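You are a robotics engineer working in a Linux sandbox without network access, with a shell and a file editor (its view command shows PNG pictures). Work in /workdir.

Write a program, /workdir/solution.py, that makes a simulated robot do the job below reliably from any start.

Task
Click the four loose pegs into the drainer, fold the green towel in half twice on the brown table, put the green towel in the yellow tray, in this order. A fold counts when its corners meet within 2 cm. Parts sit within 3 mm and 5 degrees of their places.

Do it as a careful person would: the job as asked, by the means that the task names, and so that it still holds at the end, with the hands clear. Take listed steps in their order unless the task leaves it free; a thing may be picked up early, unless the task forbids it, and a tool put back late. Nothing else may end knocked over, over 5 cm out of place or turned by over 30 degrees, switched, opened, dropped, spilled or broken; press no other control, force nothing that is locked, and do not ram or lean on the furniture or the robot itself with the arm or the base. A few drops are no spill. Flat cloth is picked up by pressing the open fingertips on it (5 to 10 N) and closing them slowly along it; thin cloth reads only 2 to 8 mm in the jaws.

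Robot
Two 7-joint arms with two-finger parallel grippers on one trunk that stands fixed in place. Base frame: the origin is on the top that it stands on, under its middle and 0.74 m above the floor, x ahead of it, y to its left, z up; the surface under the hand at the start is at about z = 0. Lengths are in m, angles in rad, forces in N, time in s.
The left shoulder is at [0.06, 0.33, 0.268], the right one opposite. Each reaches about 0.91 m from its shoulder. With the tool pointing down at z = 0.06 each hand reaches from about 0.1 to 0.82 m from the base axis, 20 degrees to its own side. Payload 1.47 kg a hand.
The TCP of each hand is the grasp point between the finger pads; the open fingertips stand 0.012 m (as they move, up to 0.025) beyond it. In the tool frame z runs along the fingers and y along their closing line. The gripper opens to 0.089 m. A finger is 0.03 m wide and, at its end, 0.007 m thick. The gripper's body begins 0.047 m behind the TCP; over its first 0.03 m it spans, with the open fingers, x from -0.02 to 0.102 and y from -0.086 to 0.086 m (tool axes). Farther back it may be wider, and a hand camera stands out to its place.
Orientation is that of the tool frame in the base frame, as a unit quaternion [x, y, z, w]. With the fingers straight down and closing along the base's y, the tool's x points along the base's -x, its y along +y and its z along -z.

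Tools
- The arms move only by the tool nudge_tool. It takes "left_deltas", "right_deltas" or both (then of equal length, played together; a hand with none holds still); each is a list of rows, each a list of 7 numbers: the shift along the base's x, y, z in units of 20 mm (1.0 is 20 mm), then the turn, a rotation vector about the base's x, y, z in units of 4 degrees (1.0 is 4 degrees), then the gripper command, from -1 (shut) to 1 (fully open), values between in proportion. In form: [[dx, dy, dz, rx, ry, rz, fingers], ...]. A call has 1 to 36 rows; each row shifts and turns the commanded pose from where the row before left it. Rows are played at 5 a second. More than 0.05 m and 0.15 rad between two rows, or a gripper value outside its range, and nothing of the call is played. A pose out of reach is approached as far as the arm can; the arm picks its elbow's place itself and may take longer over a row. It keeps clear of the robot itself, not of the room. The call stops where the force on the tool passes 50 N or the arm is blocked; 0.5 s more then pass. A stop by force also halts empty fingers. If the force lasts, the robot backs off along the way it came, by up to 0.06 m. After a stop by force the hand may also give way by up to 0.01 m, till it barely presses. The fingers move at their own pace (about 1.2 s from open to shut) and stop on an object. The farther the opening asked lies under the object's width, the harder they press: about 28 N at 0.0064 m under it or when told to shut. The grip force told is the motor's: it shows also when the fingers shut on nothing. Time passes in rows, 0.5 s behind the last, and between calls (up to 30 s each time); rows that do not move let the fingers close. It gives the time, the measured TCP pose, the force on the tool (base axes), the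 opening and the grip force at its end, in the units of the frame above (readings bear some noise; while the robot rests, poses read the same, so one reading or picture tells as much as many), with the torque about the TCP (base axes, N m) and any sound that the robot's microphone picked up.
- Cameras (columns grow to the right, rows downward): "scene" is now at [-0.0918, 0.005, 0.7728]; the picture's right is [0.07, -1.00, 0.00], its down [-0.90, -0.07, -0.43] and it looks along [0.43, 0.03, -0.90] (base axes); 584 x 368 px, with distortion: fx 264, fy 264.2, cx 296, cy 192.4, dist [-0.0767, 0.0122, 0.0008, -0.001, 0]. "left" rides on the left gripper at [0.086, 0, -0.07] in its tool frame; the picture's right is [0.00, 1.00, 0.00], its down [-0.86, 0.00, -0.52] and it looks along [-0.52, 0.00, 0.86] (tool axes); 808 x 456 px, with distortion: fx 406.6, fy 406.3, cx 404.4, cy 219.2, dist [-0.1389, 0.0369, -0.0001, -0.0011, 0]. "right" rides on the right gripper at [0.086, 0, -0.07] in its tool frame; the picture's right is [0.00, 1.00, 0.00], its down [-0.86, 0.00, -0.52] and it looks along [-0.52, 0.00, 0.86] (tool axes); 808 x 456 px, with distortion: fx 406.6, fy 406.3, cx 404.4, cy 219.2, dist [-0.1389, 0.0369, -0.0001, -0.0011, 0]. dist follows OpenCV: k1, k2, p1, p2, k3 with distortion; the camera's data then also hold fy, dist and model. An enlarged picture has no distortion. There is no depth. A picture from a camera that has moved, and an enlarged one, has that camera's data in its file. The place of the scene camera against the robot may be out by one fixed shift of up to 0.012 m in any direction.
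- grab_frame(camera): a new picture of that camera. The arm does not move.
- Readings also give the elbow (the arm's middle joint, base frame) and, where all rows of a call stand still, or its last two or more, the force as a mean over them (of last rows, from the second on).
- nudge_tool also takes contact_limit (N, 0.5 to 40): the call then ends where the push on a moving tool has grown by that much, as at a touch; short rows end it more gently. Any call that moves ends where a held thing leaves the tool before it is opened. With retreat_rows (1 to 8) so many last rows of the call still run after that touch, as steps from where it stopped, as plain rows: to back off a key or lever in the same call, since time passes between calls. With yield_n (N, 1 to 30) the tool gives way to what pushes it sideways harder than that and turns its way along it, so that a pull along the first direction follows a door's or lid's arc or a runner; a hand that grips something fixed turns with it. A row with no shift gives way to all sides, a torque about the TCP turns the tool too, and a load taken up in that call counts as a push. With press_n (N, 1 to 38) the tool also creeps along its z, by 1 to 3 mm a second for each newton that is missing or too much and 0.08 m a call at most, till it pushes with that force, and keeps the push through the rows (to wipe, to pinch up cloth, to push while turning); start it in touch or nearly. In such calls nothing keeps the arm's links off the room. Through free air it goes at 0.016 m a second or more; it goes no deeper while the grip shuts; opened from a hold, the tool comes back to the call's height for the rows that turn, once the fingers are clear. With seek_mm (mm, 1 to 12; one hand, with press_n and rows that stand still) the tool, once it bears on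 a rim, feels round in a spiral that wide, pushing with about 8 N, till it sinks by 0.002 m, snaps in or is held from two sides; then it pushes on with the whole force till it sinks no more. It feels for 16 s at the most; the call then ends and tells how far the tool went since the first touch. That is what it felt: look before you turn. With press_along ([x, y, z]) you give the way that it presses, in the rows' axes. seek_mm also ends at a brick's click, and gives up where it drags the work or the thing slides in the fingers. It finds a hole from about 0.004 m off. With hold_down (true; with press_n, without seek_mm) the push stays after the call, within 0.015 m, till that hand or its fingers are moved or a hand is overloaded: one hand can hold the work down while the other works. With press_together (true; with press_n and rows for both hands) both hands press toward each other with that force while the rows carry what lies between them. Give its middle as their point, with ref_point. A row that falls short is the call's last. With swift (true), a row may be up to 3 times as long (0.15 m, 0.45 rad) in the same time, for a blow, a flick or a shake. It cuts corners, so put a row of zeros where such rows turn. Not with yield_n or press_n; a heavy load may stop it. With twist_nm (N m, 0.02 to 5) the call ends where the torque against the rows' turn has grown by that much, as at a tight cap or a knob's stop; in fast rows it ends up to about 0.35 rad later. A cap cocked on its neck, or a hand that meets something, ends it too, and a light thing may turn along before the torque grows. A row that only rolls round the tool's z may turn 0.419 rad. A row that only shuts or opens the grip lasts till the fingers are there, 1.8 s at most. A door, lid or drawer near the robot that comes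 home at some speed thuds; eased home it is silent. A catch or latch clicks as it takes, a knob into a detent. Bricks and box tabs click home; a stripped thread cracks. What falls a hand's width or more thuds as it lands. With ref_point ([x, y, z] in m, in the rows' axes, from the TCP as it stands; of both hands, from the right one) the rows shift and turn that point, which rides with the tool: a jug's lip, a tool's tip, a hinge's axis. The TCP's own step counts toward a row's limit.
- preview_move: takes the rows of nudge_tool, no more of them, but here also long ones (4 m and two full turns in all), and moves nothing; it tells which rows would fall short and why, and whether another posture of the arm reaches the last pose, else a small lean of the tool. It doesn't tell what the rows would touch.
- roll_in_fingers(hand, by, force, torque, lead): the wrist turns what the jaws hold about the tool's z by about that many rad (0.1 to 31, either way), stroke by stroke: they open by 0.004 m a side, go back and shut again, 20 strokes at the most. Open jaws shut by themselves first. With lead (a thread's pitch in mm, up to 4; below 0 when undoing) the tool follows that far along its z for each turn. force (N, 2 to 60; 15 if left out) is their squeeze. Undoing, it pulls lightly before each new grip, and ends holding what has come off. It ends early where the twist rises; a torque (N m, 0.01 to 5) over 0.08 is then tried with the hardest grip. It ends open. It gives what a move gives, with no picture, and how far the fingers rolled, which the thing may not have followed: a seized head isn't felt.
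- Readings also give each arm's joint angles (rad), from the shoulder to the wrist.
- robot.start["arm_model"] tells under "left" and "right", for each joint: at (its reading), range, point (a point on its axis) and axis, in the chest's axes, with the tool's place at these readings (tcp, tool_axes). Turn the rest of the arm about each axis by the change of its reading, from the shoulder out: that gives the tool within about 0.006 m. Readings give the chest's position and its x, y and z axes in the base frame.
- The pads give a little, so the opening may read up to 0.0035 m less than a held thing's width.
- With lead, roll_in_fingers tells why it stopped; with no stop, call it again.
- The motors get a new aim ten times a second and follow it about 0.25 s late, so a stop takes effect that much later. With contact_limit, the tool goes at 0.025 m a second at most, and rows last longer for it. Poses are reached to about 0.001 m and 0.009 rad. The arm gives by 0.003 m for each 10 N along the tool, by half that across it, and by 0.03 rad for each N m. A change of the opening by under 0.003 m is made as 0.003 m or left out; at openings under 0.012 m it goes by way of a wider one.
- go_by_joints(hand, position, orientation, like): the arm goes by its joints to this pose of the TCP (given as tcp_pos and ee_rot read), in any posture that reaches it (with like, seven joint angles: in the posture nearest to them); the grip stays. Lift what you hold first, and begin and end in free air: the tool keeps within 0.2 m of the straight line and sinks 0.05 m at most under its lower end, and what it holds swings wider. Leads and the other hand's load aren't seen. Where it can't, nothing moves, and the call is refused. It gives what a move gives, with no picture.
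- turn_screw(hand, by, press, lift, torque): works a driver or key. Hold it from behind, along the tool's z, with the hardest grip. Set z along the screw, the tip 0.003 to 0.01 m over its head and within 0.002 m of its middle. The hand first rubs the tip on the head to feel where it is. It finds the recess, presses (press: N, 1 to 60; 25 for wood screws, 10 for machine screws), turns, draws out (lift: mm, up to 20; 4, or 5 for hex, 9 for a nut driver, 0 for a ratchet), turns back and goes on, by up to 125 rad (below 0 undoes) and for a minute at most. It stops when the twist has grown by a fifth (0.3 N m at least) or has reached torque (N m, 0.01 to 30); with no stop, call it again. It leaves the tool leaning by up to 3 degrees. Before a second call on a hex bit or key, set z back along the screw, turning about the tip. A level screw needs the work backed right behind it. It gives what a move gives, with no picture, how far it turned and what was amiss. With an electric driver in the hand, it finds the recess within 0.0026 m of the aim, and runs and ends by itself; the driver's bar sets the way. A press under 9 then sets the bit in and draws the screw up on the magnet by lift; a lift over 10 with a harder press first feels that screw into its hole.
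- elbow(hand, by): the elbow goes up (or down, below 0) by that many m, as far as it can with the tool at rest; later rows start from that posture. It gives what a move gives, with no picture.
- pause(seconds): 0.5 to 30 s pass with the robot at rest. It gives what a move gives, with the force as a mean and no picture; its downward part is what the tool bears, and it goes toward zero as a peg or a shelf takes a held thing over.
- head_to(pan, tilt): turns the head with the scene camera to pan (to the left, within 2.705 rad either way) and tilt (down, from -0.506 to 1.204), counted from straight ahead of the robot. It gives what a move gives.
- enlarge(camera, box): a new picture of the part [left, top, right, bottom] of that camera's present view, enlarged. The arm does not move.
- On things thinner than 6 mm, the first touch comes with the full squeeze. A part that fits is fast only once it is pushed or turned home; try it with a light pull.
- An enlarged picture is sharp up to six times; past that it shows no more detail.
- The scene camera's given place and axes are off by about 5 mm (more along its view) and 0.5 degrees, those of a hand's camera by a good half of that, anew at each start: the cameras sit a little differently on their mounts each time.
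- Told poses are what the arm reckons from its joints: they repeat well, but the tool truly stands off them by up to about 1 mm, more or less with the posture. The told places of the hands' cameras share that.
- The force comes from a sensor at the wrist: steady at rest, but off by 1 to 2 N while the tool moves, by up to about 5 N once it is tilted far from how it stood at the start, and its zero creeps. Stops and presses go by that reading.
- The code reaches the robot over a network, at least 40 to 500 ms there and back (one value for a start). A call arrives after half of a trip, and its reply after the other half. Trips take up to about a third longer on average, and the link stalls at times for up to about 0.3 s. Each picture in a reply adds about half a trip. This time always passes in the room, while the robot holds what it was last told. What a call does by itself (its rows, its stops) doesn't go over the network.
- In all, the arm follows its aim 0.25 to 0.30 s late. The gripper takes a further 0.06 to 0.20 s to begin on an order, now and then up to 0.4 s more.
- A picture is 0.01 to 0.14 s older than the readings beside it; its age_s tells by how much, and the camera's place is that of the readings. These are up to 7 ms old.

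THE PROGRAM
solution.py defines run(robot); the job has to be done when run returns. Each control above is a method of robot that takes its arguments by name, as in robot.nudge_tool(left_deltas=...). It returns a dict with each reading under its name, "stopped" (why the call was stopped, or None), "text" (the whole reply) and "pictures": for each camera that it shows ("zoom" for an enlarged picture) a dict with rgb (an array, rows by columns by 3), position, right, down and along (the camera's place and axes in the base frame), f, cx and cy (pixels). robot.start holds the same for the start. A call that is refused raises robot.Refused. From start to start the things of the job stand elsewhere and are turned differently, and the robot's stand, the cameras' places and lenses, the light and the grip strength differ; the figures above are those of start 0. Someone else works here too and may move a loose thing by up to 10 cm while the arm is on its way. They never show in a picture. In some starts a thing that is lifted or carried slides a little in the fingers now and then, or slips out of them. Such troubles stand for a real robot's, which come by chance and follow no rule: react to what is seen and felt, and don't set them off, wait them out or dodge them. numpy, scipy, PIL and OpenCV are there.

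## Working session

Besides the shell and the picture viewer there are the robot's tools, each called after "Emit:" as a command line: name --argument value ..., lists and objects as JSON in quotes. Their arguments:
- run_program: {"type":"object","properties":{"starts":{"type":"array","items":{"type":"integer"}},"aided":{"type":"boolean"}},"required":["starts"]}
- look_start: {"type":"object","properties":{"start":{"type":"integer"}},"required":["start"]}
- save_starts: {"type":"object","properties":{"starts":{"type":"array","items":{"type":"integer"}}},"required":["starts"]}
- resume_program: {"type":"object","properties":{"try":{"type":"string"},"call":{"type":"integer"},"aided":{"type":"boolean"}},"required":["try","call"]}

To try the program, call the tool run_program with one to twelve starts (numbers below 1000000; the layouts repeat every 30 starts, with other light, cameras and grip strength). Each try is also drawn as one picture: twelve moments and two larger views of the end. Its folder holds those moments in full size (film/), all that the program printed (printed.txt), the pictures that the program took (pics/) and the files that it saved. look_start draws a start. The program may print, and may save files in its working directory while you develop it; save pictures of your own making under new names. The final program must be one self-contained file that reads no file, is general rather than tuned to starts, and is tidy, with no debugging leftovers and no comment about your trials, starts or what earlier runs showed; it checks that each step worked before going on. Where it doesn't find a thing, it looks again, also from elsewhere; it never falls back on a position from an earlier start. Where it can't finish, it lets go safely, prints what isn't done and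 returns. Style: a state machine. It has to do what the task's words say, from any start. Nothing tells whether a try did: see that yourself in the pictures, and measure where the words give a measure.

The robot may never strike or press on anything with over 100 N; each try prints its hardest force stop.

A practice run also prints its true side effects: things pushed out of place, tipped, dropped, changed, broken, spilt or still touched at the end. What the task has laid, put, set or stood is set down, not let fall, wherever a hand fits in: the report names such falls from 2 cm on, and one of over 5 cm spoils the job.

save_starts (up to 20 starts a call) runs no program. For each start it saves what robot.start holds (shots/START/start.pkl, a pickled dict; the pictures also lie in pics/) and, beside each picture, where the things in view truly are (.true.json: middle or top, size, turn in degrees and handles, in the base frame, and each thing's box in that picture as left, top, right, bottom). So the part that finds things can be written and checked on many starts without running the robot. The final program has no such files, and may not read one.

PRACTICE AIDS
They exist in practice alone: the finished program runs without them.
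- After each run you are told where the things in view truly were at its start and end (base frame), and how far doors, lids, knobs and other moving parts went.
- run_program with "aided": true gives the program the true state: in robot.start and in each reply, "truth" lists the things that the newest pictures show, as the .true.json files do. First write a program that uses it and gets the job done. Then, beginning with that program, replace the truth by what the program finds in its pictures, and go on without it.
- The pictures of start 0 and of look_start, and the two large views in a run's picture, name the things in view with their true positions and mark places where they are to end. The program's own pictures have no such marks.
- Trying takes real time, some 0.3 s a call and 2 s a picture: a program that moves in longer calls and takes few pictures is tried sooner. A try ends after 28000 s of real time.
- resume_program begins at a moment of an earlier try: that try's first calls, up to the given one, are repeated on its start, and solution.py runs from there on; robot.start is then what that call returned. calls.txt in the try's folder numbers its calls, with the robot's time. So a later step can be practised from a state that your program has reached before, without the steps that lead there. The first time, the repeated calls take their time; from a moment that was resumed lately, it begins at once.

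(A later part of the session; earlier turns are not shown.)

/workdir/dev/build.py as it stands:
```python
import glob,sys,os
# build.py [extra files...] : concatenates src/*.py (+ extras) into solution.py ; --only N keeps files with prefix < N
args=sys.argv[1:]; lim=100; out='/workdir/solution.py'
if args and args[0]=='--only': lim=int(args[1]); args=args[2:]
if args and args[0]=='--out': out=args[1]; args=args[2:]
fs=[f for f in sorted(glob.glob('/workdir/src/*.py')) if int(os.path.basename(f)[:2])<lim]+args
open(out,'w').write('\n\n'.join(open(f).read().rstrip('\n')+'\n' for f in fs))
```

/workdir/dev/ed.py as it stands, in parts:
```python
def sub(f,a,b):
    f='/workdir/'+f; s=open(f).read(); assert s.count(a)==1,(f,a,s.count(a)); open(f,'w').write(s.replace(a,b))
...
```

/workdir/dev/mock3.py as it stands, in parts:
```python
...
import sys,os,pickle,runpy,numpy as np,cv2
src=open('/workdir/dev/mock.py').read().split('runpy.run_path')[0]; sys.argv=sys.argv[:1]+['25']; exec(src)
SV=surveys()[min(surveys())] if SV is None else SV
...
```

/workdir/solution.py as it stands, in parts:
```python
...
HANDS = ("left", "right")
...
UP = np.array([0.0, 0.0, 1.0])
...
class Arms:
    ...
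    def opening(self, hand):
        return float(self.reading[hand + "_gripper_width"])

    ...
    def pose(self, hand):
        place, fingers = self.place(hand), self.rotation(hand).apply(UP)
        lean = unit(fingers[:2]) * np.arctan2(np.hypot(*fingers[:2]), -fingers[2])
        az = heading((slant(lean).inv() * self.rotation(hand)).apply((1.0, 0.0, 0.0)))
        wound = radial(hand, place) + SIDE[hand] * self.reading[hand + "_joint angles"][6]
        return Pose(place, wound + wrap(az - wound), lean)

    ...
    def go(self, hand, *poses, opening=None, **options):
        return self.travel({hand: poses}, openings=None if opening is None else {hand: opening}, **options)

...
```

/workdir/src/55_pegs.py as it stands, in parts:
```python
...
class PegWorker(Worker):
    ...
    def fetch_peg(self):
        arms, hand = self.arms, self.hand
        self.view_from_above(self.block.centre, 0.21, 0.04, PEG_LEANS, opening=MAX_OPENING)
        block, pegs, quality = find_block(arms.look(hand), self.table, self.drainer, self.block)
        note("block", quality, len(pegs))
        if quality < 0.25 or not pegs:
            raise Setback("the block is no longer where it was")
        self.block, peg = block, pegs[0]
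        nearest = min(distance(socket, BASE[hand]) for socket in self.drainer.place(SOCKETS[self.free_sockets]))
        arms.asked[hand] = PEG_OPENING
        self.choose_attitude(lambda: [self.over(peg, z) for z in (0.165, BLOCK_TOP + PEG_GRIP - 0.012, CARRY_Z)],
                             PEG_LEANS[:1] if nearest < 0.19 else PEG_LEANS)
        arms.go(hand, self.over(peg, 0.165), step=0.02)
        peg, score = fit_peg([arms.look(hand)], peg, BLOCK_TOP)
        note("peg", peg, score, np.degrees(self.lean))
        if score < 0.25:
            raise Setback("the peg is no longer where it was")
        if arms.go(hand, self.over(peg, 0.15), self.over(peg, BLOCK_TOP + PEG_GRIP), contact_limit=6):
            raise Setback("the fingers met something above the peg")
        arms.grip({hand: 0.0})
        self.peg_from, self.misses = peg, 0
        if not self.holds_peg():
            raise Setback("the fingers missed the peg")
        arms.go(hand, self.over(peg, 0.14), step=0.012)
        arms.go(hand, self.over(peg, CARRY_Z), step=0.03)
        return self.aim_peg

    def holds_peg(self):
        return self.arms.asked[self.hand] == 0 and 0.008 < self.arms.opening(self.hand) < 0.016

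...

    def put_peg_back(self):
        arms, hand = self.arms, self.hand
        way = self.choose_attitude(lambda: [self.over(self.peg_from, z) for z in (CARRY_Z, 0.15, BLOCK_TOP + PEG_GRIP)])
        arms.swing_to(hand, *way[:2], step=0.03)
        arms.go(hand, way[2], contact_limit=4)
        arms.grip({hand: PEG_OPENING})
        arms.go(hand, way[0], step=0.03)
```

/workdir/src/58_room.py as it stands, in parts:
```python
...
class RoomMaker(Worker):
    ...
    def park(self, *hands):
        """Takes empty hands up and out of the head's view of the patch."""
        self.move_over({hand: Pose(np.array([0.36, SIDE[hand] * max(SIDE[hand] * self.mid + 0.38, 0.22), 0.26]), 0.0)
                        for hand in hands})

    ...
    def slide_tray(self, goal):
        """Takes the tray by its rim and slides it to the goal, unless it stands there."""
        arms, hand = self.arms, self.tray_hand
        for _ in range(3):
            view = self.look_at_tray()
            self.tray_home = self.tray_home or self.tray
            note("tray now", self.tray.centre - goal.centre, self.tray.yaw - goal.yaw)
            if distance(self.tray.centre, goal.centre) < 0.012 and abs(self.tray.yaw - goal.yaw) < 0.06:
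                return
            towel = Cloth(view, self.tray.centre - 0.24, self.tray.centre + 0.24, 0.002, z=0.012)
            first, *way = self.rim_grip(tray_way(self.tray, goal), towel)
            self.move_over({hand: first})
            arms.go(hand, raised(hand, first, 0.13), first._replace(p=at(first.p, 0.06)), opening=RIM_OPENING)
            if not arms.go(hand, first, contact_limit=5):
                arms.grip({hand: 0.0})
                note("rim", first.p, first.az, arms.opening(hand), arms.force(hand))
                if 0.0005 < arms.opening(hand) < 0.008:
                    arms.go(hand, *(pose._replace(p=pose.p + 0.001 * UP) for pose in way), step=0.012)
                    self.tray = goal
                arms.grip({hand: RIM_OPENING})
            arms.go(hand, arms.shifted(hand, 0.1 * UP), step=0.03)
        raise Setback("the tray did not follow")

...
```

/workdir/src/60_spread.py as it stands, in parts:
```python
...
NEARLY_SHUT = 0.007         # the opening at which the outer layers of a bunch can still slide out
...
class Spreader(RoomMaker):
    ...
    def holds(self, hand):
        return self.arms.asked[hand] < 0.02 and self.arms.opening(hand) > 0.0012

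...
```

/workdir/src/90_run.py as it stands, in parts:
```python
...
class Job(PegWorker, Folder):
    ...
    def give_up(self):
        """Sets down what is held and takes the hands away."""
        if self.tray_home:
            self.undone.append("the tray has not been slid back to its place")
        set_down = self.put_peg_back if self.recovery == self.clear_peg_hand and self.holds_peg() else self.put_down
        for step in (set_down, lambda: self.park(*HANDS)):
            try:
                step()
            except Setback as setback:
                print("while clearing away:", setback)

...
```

```bash
cd /workdir && cat > /tmp/e1.py <<'EOF'
import sys; sys.path.insert(0,'/workdir/dev')
from ed import *
sub('src/60_spread.py',"return self.arms.asked[hand] < 0.02 and self.arms.opening(hand) > 0.0012","return self.arms.asked[hand] <= NEARLY_SHUT and self.arms.opening(hand) > 0.0012")
sub('src/58_room.py',"""                if 0.0005 < arms.opening(hand) < 0.008:
                    arms.go(hand, *(pose._replace(p=pose.p + 0.001 * UP) for pose in way), step=0.012)
                    self.tray = goal
""","""                if 0.0005 < arms.opening(hand) < 0.008:
                    with contextlib.suppress(Setback):
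                        arms.go(hand, *(pose._replace(p=pose.p + 0.001 * UP) for pose in way), step=0.012)
                        self.tray = goal
""")
sub('src/90_run.py',"""        set_down = self.put_peg_back if self.recovery == self.clear_peg_hand and self.holds_peg() else self.put_down
        for step in (set_down, lambda: self.park(*HANDS)):
""","""        set_down = self.put_down if self.recovery == self.put_down else self.put_peg_back
        for step in (set_down, lambda: self.park(*HANDS)):
""")
sub('src/55_pegs.py',"""    def put_peg_back(self):
        arms, hand = self.arms, self.hand
""","""    def put_peg_back(self):
        """Returns the peg to its slot, if one is held."""
        arms, hand = self.arms, self.hand
        if not self.holds_peg():
            return
""")
EOF
python /tmp/e1.py && python dev/build.py dev/rec.py dev/x_cloth.py && echo "TIME_LIMIT=950" >> solution.py && (timeout 500 python dev/mock3.py 2>&1 | tail -30)
```

```text
    ""","""    def put_peg_back(self):
        ^^^^^^^^^^^^^^^^^^^^^^^^^^^^^^
SyntaxError: invalid syntax. Perhaps you forgot a comma?
```

```bash
cd /workdir && cat > /tmp/e1.py <<'EOF'
import sys; sys.path.insert(0,'/workdir/dev')
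from ed import *
sub('src/60_spread.py',"return self.arms.asked[hand] < 0.02 and self.arms.opening(hand) > 0.0012","return self.arms.asked[hand] <= NEARLY_SHUT and self.arms.opening(hand) > 0.0012")
sub('src/58_room.py','''                if 0.0005 < arms.opening(hand) < 0.008:
                    arms.go(hand, *(pose._replace(p=pose.p + 0.001 * UP) for pose in way), step=0.012)
                    self.tray = goal
''','''                if 0.0005 < arms.opening(hand) < 0.008:
                    with contextlib.suppress(Setback):
                        arms.go(hand, *(pose._replace(p=pose.p + 0.001 * UP) for pose in way), step=0.012)
                        self.tray = goal
''')
sub('src/90_run.py','''        set_down = self.put_peg_back if self.recovery == self.clear_peg_hand and self.holds_peg() else self.put_down
''','''        set_down = self.put_down if self.recovery == self.put_down else self.put_peg_back
''')
sub('src/55_pegs.py','''    def put_peg_back(self):
        arms, hand = self.arms, self.hand
''','''    def put_peg_back(self):
        """Returns the peg to its slot, if one is held."""
        arms, hand = self.arms, self.hand
        if not self.holds_peg():
            return
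''')
EOF
python /tmp/e1.py && python dev/build.py dev/rec.py dev/x_cloth.py && echo "TIME_LIMIT=950" >> solution.py && (timeout 500 python dev/mock3.py 2>&1 | tail -30)
```

```text
c172 t0 v28 ear left [0.3422,0.2295] 0.3808 0.6338 0.4562 
c172 t0 v28 ear left [0.0947,0.108] 0.3437 0.9976 0.009279 
c172 t0 v28 ear right [0.2567,-0.228] 0.3437 0.9976 0.003021 
c176 t0 v29 corner right ([0.2577,-0.229] 1.245 1.642) ([0.3005,-0.1902] 2.027) 0 
c186 t0 v29 nipped (right) (0.012 0.007 0.007) w (0.002) ([0.3005,-0.1902,0.016])
c186 t0 v29 second [0.0947,0.108] True -0.06319
c189 t0 v30 corner left ([0.0947,0.108] -0.3151 1.723) ([0.1517,0.1186] -1.128) 0.0007027 
c195 t0 v30 nipped (left) (0.012 0.007 0.007) w (0.002) ([0.1517,0.1186,0.016])
c196 t0 v30 elbow right 0.09462 [0.025,-0.2409,0.5501] [0.025,-0.2409,0.5501] [0.,0.,0.]
c201 t0 v30 elbow right 0.08292 [0.025,-0.2409,0.5501] [0.025,-0.2409,0.5501] [0.,0.,0.]
c203 t0 v30 elbow right 0.08292 [0.025,-0.2409,0.5501] [0.025,-0.2409,0.5501] [0.,0.,0.]
c210 t0 v32 corner right ([0.2575,-0.2285] 1.238 1.66) ([0.3009,-0.19] 2.032) 0.0008716 
c220 t0 v32 nipped (right) (0.012 0.007 0.007) w (0.002) ([0.3009,-0.19,0.016])
c221 t0 v32 elbow right 0.09462 [0.025,-0.2409,0.5501] [0.025,-0.2409,0.5501] [0.,0.,0.]
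c224 t0 v32 elbow right 0.09377 [0.025,-0.2409,0.5501] [0.025,-0.2409,0.5501] [0.,0.,0.]
c226 t0 v32 stretch 0.42 (0.002 0.002) {left:True right:True} {left:0.0007027 right:0.0008716}
c227 t0 v32 elbow right 0.09573 [0.025,-0.2409,0.5501] [0.025,-0.2409,0.5501] [0.,0.,0.]
c230 t0 v32 elbow right 0.09524 [0.025,-0.2409,0.5501] [0.025,-0.2409,0.5501] [0.,0.,0.]
c234 t0 v33 tilt 25.67
c236 t0 v33 elbow right 0.09249 [0.025,-0.2409,0.5501] [0.025,-0.2409,0.5501] [0.,0.,0.]
c240 t0 v34 ear right [0.2575,-0.2275] 0.402 0.8266 0.3076 
c242 t0 v34 elbow right 0.09324 [0.025,-0.2409,0.5501] [0.025,-0.2409,0.5501] [0.,0.,0.]
c245 t0 v34 elbow right 0.09324 [0.025,-0.2409,0.5501] [0.025,-0.2409,0.5501] [0.,0.,0.]
c261 t0 v36 nipped (left) (0.012 0.007 0.007) w (0.002) ([0.3017,-0.003,0.016])
c262 t0 v36 elbow right 0.08292 [0.025,-0.2409,0.5501] [0.025,-0.2409,0.5501] [0.,0.,0.]
c266 t0 v36 tap [0.,0.,0.]  [0.,0.]
c267 t0 v36 press 17 [0.,0.,0.] 
c268 t0 v36 press 23 [0.,0.,0.] 
c269 t0 v36 proud 0
```

```bash
cd /workdir && timeout 500 python dev/mock3.py 2>&1 | grep -c Traceback; python dev/build.py dev/rec.py dev/x_cloth.py && echo "TIME_LIMIT=950" >> solution.py; python -m py_compile solution.py
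```

```text
0
```

Emit:
run_program --starts '[420,421,422,423,424,425,426,427,428,429,430,431]' --aided true

```text
start 420: the program ran to its end; ended at 790 s after 465 calls; force stops 0; side effects: none; picture: runs/073_start420/film.png
truly, at the start (base frame, m): drainer peg middle [0.432, -0.254, 0.061], turned 55.0 degrees; drainer peg middle [0.391, -0.226, 0.061], turned 55.0 degrees; drainer peg middle [0.461, -0.213, 0.061], turned 55.0 degrees; drainer peg middle [0.42, -0.185, 0.061], turned 55.0 degrees; green towel middle [0.278, -0.026, 0.02], its own corners [[0.373, -0.005, 0.001], [0.283, 0.02, 0.001], [0.146, -0.044, 0.001], [0.229, -0.017, 0.025]], 19% lying open; brown table top [0.165, 0.03, 0.0], turned -90.0 degrees; yellow tray top [0.305, 0.338, 0.004], turned -108.0 degrees; peg block middle [0.426, -0.22, 0.01], turned 55.0 degrees; glassware drainer middle [0.225, -0.255, 0.064], turned 90.0 degrees; yellow tray middle [0.305, 0.338, 0.011], turned 72.0 degrees
truly, at the end (base frame, m): drainer peg middle [0.225, -0.284, 0.073], turned 60.0 degrees; drainer peg middle [0.281, -0.226, 0.073], turned 66.0 degrees; drainer peg middle [0.281, -0.284, 0.073], turned 52.0 degrees; drainer peg middle [0.225, -0.226, 0.073], turned 66.0 degrees; green towel middle [0.32, 0.335, 0.008], its own corners [[0.386, 0.246, 0.008], [0.387, 0.251, 0.006], [0.386, 0.248, 0.011], [0.387, 0.248, 0.009]], 27% lying open; brown table top [0.165, 0.03, 0.0], turned -90.0 degrees; yellow tray top [0.314, 0.338, 0.004], turned -108.0 degrees; peg block middle [0.426, -0.22, 0.01], turned 55.0 degrees; yellow tray middle [0.314, 0.338, 0.011], turned 72.0 degrees; glassware drainer middle [0.225, -0.255, 0.064], turned 90.0 degrees
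done

start 421: the program ran to its end; ended at 528 s after 326 calls; force stops 0; side effects: none; picture: runs/073_start421/film.png
truly, at the start (base frame, m): drainer peg middle [0.461, -0.168, 0.061], turned 85.0 degrees; drainer peg middle [0.411, -0.164, 0.061], turned 85.0 degrees; drainer peg middle [0.465, -0.118, 0.061], turned 85.0 degrees; drainer peg middle [0.415, -0.114, 0.061], turned 85.0 degrees; green towel middle [0.237, 0.003, 0.02], its own corners [[0.327, 0.04, 0.001], [0.231, 0.059, 0.001], [0.118, -0.018, 0.001], [0.187, 0.055, 0.01]], 20% lying open; brown table top [0.165, 0.03, 0.0], turned -90.0 degrees; yellow tray top [0.319, 0.352, 0.004], turned -87.0 degrees; peg block middle [0.438, -0.141, 0.01], turned 85.0 degrees; glassware drainer middle [0.225, -0.255, 0.064], turned 90.0 degrees; yellow tray middle [0.319, 0.352, 0.011], turned 93.0 degrees
truly, at the end (base frame, m): drainer peg middle [0.225, -0.284, 0.073], turned 79.0 degrees; drainer peg middle [0.281, -0.226, 0.073], turned 85.0 degrees; drainer peg middle [0.225, -0.226, 0.073], turned 90.0 degrees; drainer peg middle [0.281, -0.284, 0.073], turned 64.0 degrees; green towel middle [0.321, 0.355, 0.008], its own corners [[0.231, 0.416, 0.011], [0.227, 0.415, 0.01], [0.227, 0.413, 0.007], [0.228, 0.411, 0.005]], 27% lying open; brown table top [0.165, 0.03, 0.0], turned -90.0 degrees; yellow tray top [0.33, 0.355, 0.004], turned -87.0 degrees; peg block middle [0.438, -0.141, 0.01], turned 85.0 degrees; glassware drainer middle [0.225, -0.255, 0.064], turned 90.0 degrees; yellow tray middle [0.33, 0.355, 0.011], turned 93.0 degrees
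done

start 422: the program ran to its end; ended at 759 s after 453 calls; force stops 0; side effects: none; picture: runs/073_start422/film.png
truly, at the start (base frame, m): drainer peg middle [0.431, -0.255, 0.061], turned 120.0 degrees; drainer peg middle [0.388, -0.281, 0.061], turned 120.0 degrees; drainer peg middle [0.405, -0.212, 0.061], turned 120.0 degrees; drainer peg middle [0.362, -0.237, 0.061], turned 120.0 degrees; green towel middle [0.22, -0.113, 0.022], its own corners [[0.316, -0.079, 0.001], [0.226, -0.064, 0.001], [0.108, -0.104, 0.001], [0.167, -0.091, 0.032]], 17% lying open; brown table top [0.165, -0.07, 0.0], turned -90.0 degrees; yellow tray top [0.329, 0.293, 0.004], turned -102.0 degrees; peg block middle [0.397, -0.246, 0.01], turned 120.0 degrees; glassware drainer middle [0.225, -0.355, 0.064], turned 90.0 degrees; yellow tray middle [0.329, 0.293, 0.011], turned 78.0 degrees
truly, at the end (base frame, m): drainer peg middle [0.281, -0.384, 0.073], turned 94.0 degrees; drainer peg middle [0.281, -0.326, 0.073], turned 110.0 degrees; drainer peg middle [0.225, -0.384, 0.073], turned 84.0 degrees; drainer peg middle [0.225, -0.326, 0.073], turned 105.0 degrees; green towel middle [0.344, 0.288, 0.007], its own corners [[0.417, 0.206, 0.006], [0.417, 0.21, 0.005], [0.417, 0.207, 0.01], [0.418, 0.206, 0.008]], 27% lying open; brown table top [0.165, -0.07, 0.0], turned -90.0 degrees; yellow tray top [0.337, 0.293, 0.004], turned -102.0 degrees; peg block middle [0.397, -0.247, 0.01], turned 120.0 degrees; glassware drainer middle [0.225, -0.355, 0.064], turned 90.0 degrees; yellow tray middle [0.337, 0.293, 0.011], turned 78.0 degrees
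done

start 423: the program ran to its end; ended at 1103 s after 675 calls; force stops 0; side effects: none; picture: runs/073_start423/film.png
truly, at the start (base frame, m): drainer peg middle [0.438, -0.373, 0.061], turned 122.0 degrees; drainer peg middle [0.395, -0.399, 0.061], turned 122.0 degrees; drainer peg middle [0.411, -0.33, 0.061], turned 122.0 degrees; drainer peg middle [0.369, -0.357, 0.061], turned 122.0 degrees; green towel middle [0.181, -0.195, 0.021], its own corners [[0.285, -0.178, 0.001], [0.205, -0.139, 0.001], [0.072, -0.148, 0.001], [0.146, -0.167, 0.032]], 23% lying open; brown table top [0.165, -0.17, 0.0], turned -90.0 degrees; yellow tray top [0.227, 0.077, 0.004], turned -86.0 degrees; peg block middle [0.403, -0.365, 0.01], turned 122.0 degrees; glassware drainer middle [0.225, -0.455, 0.064], turned 90.0 degrees; yellow tray middle [0.227, 0.077, 0.011], turned 94.0 degrees
truly, at the end (base frame, m): drainer peg middle [0.281, -0.484, 0.073], turned 97.0 degrees; drainer peg middle [0.225, -0.426, 0.073], turned 104.0 degrees; drainer peg middle [0.225, -0.484, 0.073], turned 80.0 degrees; drainer peg middle [0.281, -0.426, 0.073], turned 111.0 degrees; green towel middle [0.231, 0.074, 0.007], its own corners [[0.141, 0.131, 0.016], [0.138, 0.13, 0.016], [0.141, 0.135, 0.007], [0.139, 0.135, 0.005]], 27% lying open; brown table top [0.165, -0.17, 0.0], turned -90.0 degrees; yellow tray top [0.233, 0.067, 0.004], turned -86.0 degrees; peg block middle [0.403, -0.365, 0.01], turned 122.0 degrees; glassware drainer middle [0.225, -0.455, 0.064], turned 90.0 degrees; yellow tray middle [0.233, 0.067, 0.011], turned 94.0 degrees
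setback: the towel in the tray is not neatly folded
done

start 424: the program ran to its end; ended at 731 s after 461 calls; force stops 0; side effects: none; picture: runs/073_start424/film.png
truly, at the start (base frame, m): drainer peg middle [0.025, 0.147, 0.061], turned -104.0 degrees; drainer peg middle [0.073, 0.134, 0.061], turned -104.0 degrees; drainer peg middle [0.013, 0.098, 0.061], turned -104.0 degrees; drainer peg middle [0.061, 0.086, 0.061], turned -104.0 degrees; green towel middle [0.142, -0.173, 0.021], its own corners [[0.047, -0.173, 0.001], [0.126, -0.221, 0.001], [0.262, -0.211, 0.001], [0.193, -0.211, 0.024]], 20% lying open; brown table top [0.285, -0.18, 0.0], turned 90.0 degrees; yellow tray top [0.294, -0.476, 0.004], turned 116.0 degrees; glassware drainer middle [0.225, 0.105, 0.064], turned -90.0 degrees; yellow tray middle [0.294, -0.476, 0.011], turned -64.0 degrees
truly, at the end (base frame, m): drainer peg middle [0.225, 0.134, 0.073], turned -30.0 degrees; drainer peg middle [0.225, 0.076, 0.073], turned -75.0 degrees; drainer peg middle [0.169, 0.134, 0.073], turned -88.0 degrees; drainer peg middle [0.169, 0.076, 0.073], turned -82.0 degrees; green towel middle [0.307, -0.479, 0.007], its own corners [[0.358, -0.387, 0.018], [0.359, -0.382, 0.008], [0.358, -0.38, 0.007], [0.358, -0.383, 0.005]], 27% lying open; brown table top [0.285, -0.18, 0.0], turned 90.0 degrees; yellow tray top [0.304, -0.483, 0.004], turned 116.0 degrees; yellow tray middle [0.304, -0.483, 0.011], turned -64.0 degrees; glassware drainer middle [0.225, 0.105, 0.064], turned -90.0 degrees; peg block middle [0.042, 0.115, 0.01], turned -105.0 degrees
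done

start 425: the program ran to its end; ended at 617 s after 388 calls; force stops 0; side effects: none; picture: runs/073_start425/film.png
truly, at the start (base frame, m): drainer peg middle [0.024, 0.204, 0.061], turned -99.0 degrees; drainer peg middle [0.073, 0.196, 0.061], turned -99.0 degrees; drainer peg middle [0.015, 0.155, 0.061], turned -99.0 degrees; drainer peg middle [0.065, 0.147, 0.061], turned -99.0 degrees; green towel middle [0.206, 0.015, 0.023], its own corners [[0.101, 0.026, 0.001], [0.182, -0.026, 0.001], [0.337, 0.004, 0.001], [0.233, -0.034, 0.02]], 20% lying open; brown table top [0.285, 0.02, 0.0], turned 90.0 degrees; yellow tray top [0.292, -0.316, 0.004], turned 80.0 degrees; glassware drainer middle [0.225, 0.305, 0.064], turned -90.0 degrees
truly, at the end (base frame, m): drainer peg middle [0.169, 0.276, 0.073], turned -18.0 degrees; drainer peg middle [0.225, 0.276, 0.073], turned -37.0 degrees; drainer peg middle [0.225, 0.334, 0.073], turned 13.0 degrees; green towel middle [0.296, -0.316, 0.008], its own corners [[0.193, -0.366, 0.009], [0.203, -0.366, 0.01], [0.199, -0.366, 0.005], [0.203, -0.367, 0.007]], 27% lying open; brown table top [0.285, 0.02, 0.0], turned 90.0 degrees; yellow tray top [0.301, -0.314, 0.004], turned 80.0 degrees; yellow tray middle [0.301, -0.314, 0.011], turned -100.0 degrees; glassware drainer middle [0.225, 0.305, 0.064], turned -90.0 degrees
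done

start 426: the program ran to its end; ended at 964 s after 580 calls; force stops 0; side effects: none; picture: runs/073_start426/film.png
truly, at the start (base frame, m): drainer peg middle [0.405, -0.026, 0.061], turned 102.0 degrees; drainer peg middle [0.356, -0.037, 0.061], turned 102.0 degrees; drainer peg middle [0.394, 0.023, 0.061], turned 102.0 degrees; drainer peg middle [0.345, 0.012, 0.061], turned 102.0 degrees; green towel middle [0.267, 0.178, 0.022], its own corners [[0.361, 0.233, 0.001], [0.278, 0.245, 0.001], [0.163, 0.209, 0.001], [0.224, 0.197, 0.033]], 21% lying open; brown table top [0.115, 0.18, 0.0], turned -90.0 degrees; peg block middle [0.375, -0.007, 0.01], turned 102.0 degrees; glassware drainer middle [0.175, -0.105, 0.064], turned 90.0 degrees; yellow tray middle [0.155, 0.533, 0.011], turned 81.0 degrees
truly, at the end (base frame, m): drainer peg middle [0.175, -0.076, 0.073], turned 127.0 degrees; drainer peg middle [0.175, -0.134, 0.073], turned 117.0 degrees; drainer peg middle [0.231, -0.076, 0.073], turned 111.0 degrees; drainer peg middle [0.231, -0.134, 0.073], turned 98.0 degrees; green towel middle [0.268, 0.279, 0.009], its own corners [[0.248, 0.473, 0.014], [0.208, 0.448, 0.001], [0.265, 0.088, 0.007], [0.399, 0.143, 0.001]], 47% lying open; brown table top [0.115, 0.18, 0.0], turned -90.0 degrees; yellow tray top [0.345, 0.635, 0.004], turned -180.0 degrees; yellow tray middle [0.345, 0.635, 0.011], turned 0.0 degrees; peg block middle [0.374, -0.007, 0.01], turned 102.0 degrees; glassware drainer middle [0.175, -0.105, 0.064], turned 90.0 degrees
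setback: the towel's end is not held by both its layers, lying flat
setback: the towel's end is not held by both its layers, lying flat
not done: the towel does not lie folded twice in the tray; the tray has not been slid back to its place

start 427: the program ran to its end; ended at 992 s after 542 calls; force stops 0; side effects: none; picture: runs/073_start427/film.png
truly, at the start (base frame, m): drainer peg middle [0.425, -0.392, 0.061], turned 58.0 degrees; drainer peg middle [0.382, -0.366, 0.061], turned 58.0 degrees; drainer peg middle [0.451, -0.349, 0.061], turned 58.0 degrees; drainer peg middle [0.408, -0.323, 0.061], turned 58.0 degrees; green towel middle [0.245, -0.173, 0.022], its own corners [[0.352, -0.132, 0.001], [0.265, -0.118, 0.001], [0.126, -0.191, 0.001], [0.234, -0.13, 0.033]], 18% lying open; brown table top [0.165, -0.17, 0.0], turned -90.0 degrees; yellow tray top [0.278, 0.05, 0.004], turned -82.0 degrees; yellow tray middle [0.278, 0.05, 0.011], turned 98.0 degrees; peg block middle [0.417, -0.357, 0.01], turned 58.0 degrees; glassware drainer middle [0.225, -0.455, 0.064], turned 90.0 degrees
truly, at the end (base frame, m): drainer peg middle [0.281, -0.426, 0.073], turned 47.0 degrees; drainer peg middle [0.281, -0.484, 0.073], turned 31.0 degrees; drainer peg middle [0.225, -0.484, 0.073], turned 19.0 degrees; drainer peg middle [0.225, -0.426, 0.073], turned 26.0 degrees; green towel middle [0.271, -0.003, 0.006], its own corners [[0.251, -0.223, 0.001], [0.375, -0.09, 0.001], [0.279, 0.207, 0.001], [0.382, 0.098, 0.001]], 52% lying open; brown table top [0.165, -0.17, 0.0], turned -90.0 degrees; yellow tray top [0.368, 0.349, 0.004], turned 0.0 degrees; yellow tray middle [0.368, 0.349, 0.011], turned 180.0 degrees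; peg block middle [0.417, -0.358, 0.01], turned 59.0 degrees; glassware drainer middle [0.225, -0.455, 0.064], turned 90.0 degrees
setback: the towel slipped out
not done: the towel does not lie folded twice in the tray; the tray has not been slid back to its place

start 428: the program ran to its end; ended at 984 s after 595 calls; force stops 0; side effects: none; picture: runs/073_start428/film.png
truly, at the start (base frame, m): drainer peg middle [0.408, -0.569, 0.061], turned 83.0 degrees; drainer peg middle [0.358, -0.562, 0.061], turned 83.0 degrees; drainer peg middle [0.414, -0.519, 0.061], turned 83.0 degrees; drainer peg middle [0.365, -0.513, 0.061], turned 83.0 degrees; green towel middle [0.254, -0.255, 0.021], its own corners [[0.357, -0.202, 0.001], [0.262, -0.198, 0.001], [0.147, -0.242, 0.001], [0.205, -0.242, 0.038]], 19% lying open; brown table top [0.115, -0.27, 0.0], turned -90.0 degrees; yellow tray top [0.248, 0.058, 0.004], turned -93.0 degrees; glassware drainer middle [0.175, -0.555, 0.064], turned 90.0 degrees; peg block middle [0.386, -0.541, 0.01], turned 83.0 degrees; yellow tray middle [0.248, 0.058, 0.011], turned 87.0 degrees
truly, at the end (base frame, m): drainer peg middle [0.175, -0.526, 0.073], turned 57.0 degrees; drainer peg middle [0.231, -0.584, 0.073], turned 79.0 degrees; drainer peg middle [0.231, -0.526, 0.073], turned 57.0 degrees; drainer peg middle [0.175, -0.584, 0.073], turned 45.0 degrees; green towel middle [0.305, -0.114, 0.003], its own corners [[0.263, 0.076, 0.007], [0.431, 0.059, 0.013], [0.418, -0.308, 0.004], [0.265, -0.295, 0.004]], 78% lying open; brown table top [0.115, -0.27, 0.0], turned -90.0 degrees; yellow tray top [0.347, 0.248, 0.004], turned -180.0 degrees; peg block middle [0.386, -0.541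, 0.01], turned 82.0 degrees; yellow tray middle [0.347, 0.248, 0.011], turned 0.0 degrees; glassware drainer middle [0.175, -0.555, 0.064], turned 90.0 degrees
not done: the towel does not lie folded twice in the tray; the tray has not been slid back to its place

start 429: the program ran to its end; ended at 868 s after 509 calls; force stops 0; side effects: none; picture: runs/073_start429/film.png
truly, at the start (base frame, m): drainer peg middle [0.398, -0.199, 0.061], turned 61.0 degrees; drainer peg middle [0.355, -0.174, 0.061], turned 61.0 degrees; drainer peg middle [0.423, -0.155, 0.061], turned 61.0 degrees; drainer peg middle [0.379, -0.131, 0.061], turned 61.0 degrees; green towel middle [0.188, -0.006, 0.022], its own corners [[0.287, -0.016, 0.001], [0.203, 0.04, 0.001], [0.068, 0.027, 0.001], [0.153, 0.049, 0.001]], 19% lying open; brown table top [0.165, 0.03, 0.0], turned -90.0 degrees; yellow tray top [0.316, 0.312, 0.004], turned -69.0 degrees; peg block middle [0.389, -0.165, 0.01], turned 61.0 degrees; glassware drainer middle [0.225, -0.255, 0.064], turned 90.0 degrees; yellow tray middle [0.316, 0.312, 0.011], turned 111.0 degrees
truly, at the end (base frame, m): drainer peg middle [0.224, -0.284, 0.073], turned 57.0 degrees; drainer peg middle [0.281, -0.226, 0.073], turned 58.0 degrees; drainer peg middle [0.281, -0.284, 0.073], turned 49.0 degrees; drainer peg middle [0.224, -0.226, 0.073], turned 59.0 degrees; green towel middle [0.314, 0.307, 0.008], its own corners [[0.204, 0.31, 0.009], [0.202, 0.319, 0.013], [0.206, 0.332, 0.008], [0.221, 0.342, 0.011]], 28% lying open; brown table top [0.165, 0.03, 0.0], turned -90.0 degrees; yellow tray top [0.326, 0.312, 0.004], turned -69.0 degrees; peg block middle [0.388, -0.165, 0.01], turned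 60.0 degrees; glassware drainer middle [0.225, -0.255, 0.064], turned 90.0 degrees; yellow tray middle [0.326, 0.312, 0.011], turned 111.0 degrees
setback: the peg met its socket's rim
setback: the towel's end is not held by both its layers, lying flat
done

start 430: the program ran to its end; ended at 578 s after 371 calls; force stops 0; side effects: none; picture: runs/073_start430/film.png
truly, at the start (base frame, m): drainer peg middle [0.381, 0.004, 0.061], turned 78.0 degrees; drainer peg middle [0.332, 0.014, 0.061], turned 78.0 degrees; drainer peg middle [0.391, 0.053, 0.061], turned 78.0 degrees; drainer peg middle [0.342, 0.063, 0.061], turned 78.0 degrees; green towel middle [0.169, 0.126, 0.025], its own corners [[0.271, 0.174, 0.001], [0.172, 0.179, 0.001], [0.052, 0.09, 0.001], [0.154, 0.174, 0.008]], 18% lying open; brown table top [0.115, 0.18, 0.0], turned -90.0 degrees; peg block middle [0.362, 0.034, 0.01], turned 78.0 degrees; glassware drainer middle [0.175, -0.105, 0.064], turned 90.0 degrees; yellow tray middle [0.212, 0.544, 0.011], turned 111.0 degrees
truly, at the end (base frame, m): drainer peg middle [0.231, -0.134, 0.073], turned 56.0 degrees; drainer peg middle [0.175, -0.076, 0.073], turned 81.0 degrees; drainer peg middle [0.231, -0.076, 0.073], turned 51.0 degrees; drainer peg middle [0.175, -0.134, 0.073], turned 46.0 degrees; green towel middle [0.209, 0.552, 0.007], its own corners [[0.105, 0.583, 0.008], [0.105, 0.58, 0.006], [0.105, 0.585, 0.02], [0.108, 0.583, 0.017]], 27% lying open; brown table top [0.115, 0.18, 0.0], turned -90.0 degrees; yellow tray top [0.217, 0.551, 0.004], turned -69.0 degrees; yellow tray middle [0.217, 0.551, 0.011], turned 111.0 degrees; glassware drainer middle [0.175, -0.105, 0.064], turned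 90.0 degrees; peg block middle [0.361, 0.033, 0.01], turned 79.0 degrees
done

start 431: the program ran to its end; ended at 549 s after 343 calls; force stops 0; side effects: none; picture: runs/073_start431/film.png
truly, at the start (base frame, m): drainer peg middle [0.451, -0.383, 0.061], turned 69.0 degrees; drainer peg middle [0.405, -0.365, 0.061], turned 69.0 degrees; drainer peg middle [0.469, -0.337, 0.061], turned 69.0 degrees; drainer peg middle [0.423, -0.318, 0.061], turned 69.0 degrees; green towel middle [0.229, -0.167, 0.022], its own corners [[0.331, -0.164, 0.001], [0.246, -0.119, 0.001], [0.11, -0.165, 0.001], [0.204, -0.133, 0.036]], 19% lying open; brown table top [0.165, -0.17, 0.0], turned -90.0 degrees; yellow tray top [0.259, 0.089, 0.004], turned -106.0 degrees; peg block middle [0.437, -0.351, 0.01], turned 69.0 degrees; glassware drainer middle [0.225, -0.455, 0.064], turned 90.0 degrees; yellow tray middle [0.259, 0.089, 0.011], turned 74.0 degrees
truly, at the end (base frame, m): drainer peg middle [0.224, -0.484, 0.073], turned 33.0 degrees; drainer peg middle [0.225, -0.426, 0.073], turned 45.0 degrees; drainer peg middle [0.281, -0.484, 0.073], turned 37.0 degrees; drainer peg middle [0.281, -0.426, 0.073], turned 45.0 degrees; green towel middle [0.266, 0.074, 0.007], its own corners [[0.329, -0.01, 0.011], [0.33, -0.011, 0.009], [0.338, -0.015, 0.006], [0.338, -0.012, 0.005]], 27% lying open; brown table top [0.165, -0.17, 0.0], turned -90.0 degrees; yellow tray top [0.263, 0.079, 0.004], turned -106.0 degrees; peg block middle [0.436, -0.351, 0.01], turned 68.0 degrees; glassware drainer middle [0.225, -0.455, 0.064], turned 90.0 degrees; yellow tray middle [0.263, 0.079, 0.011], turned 74.0 degrees
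done
```

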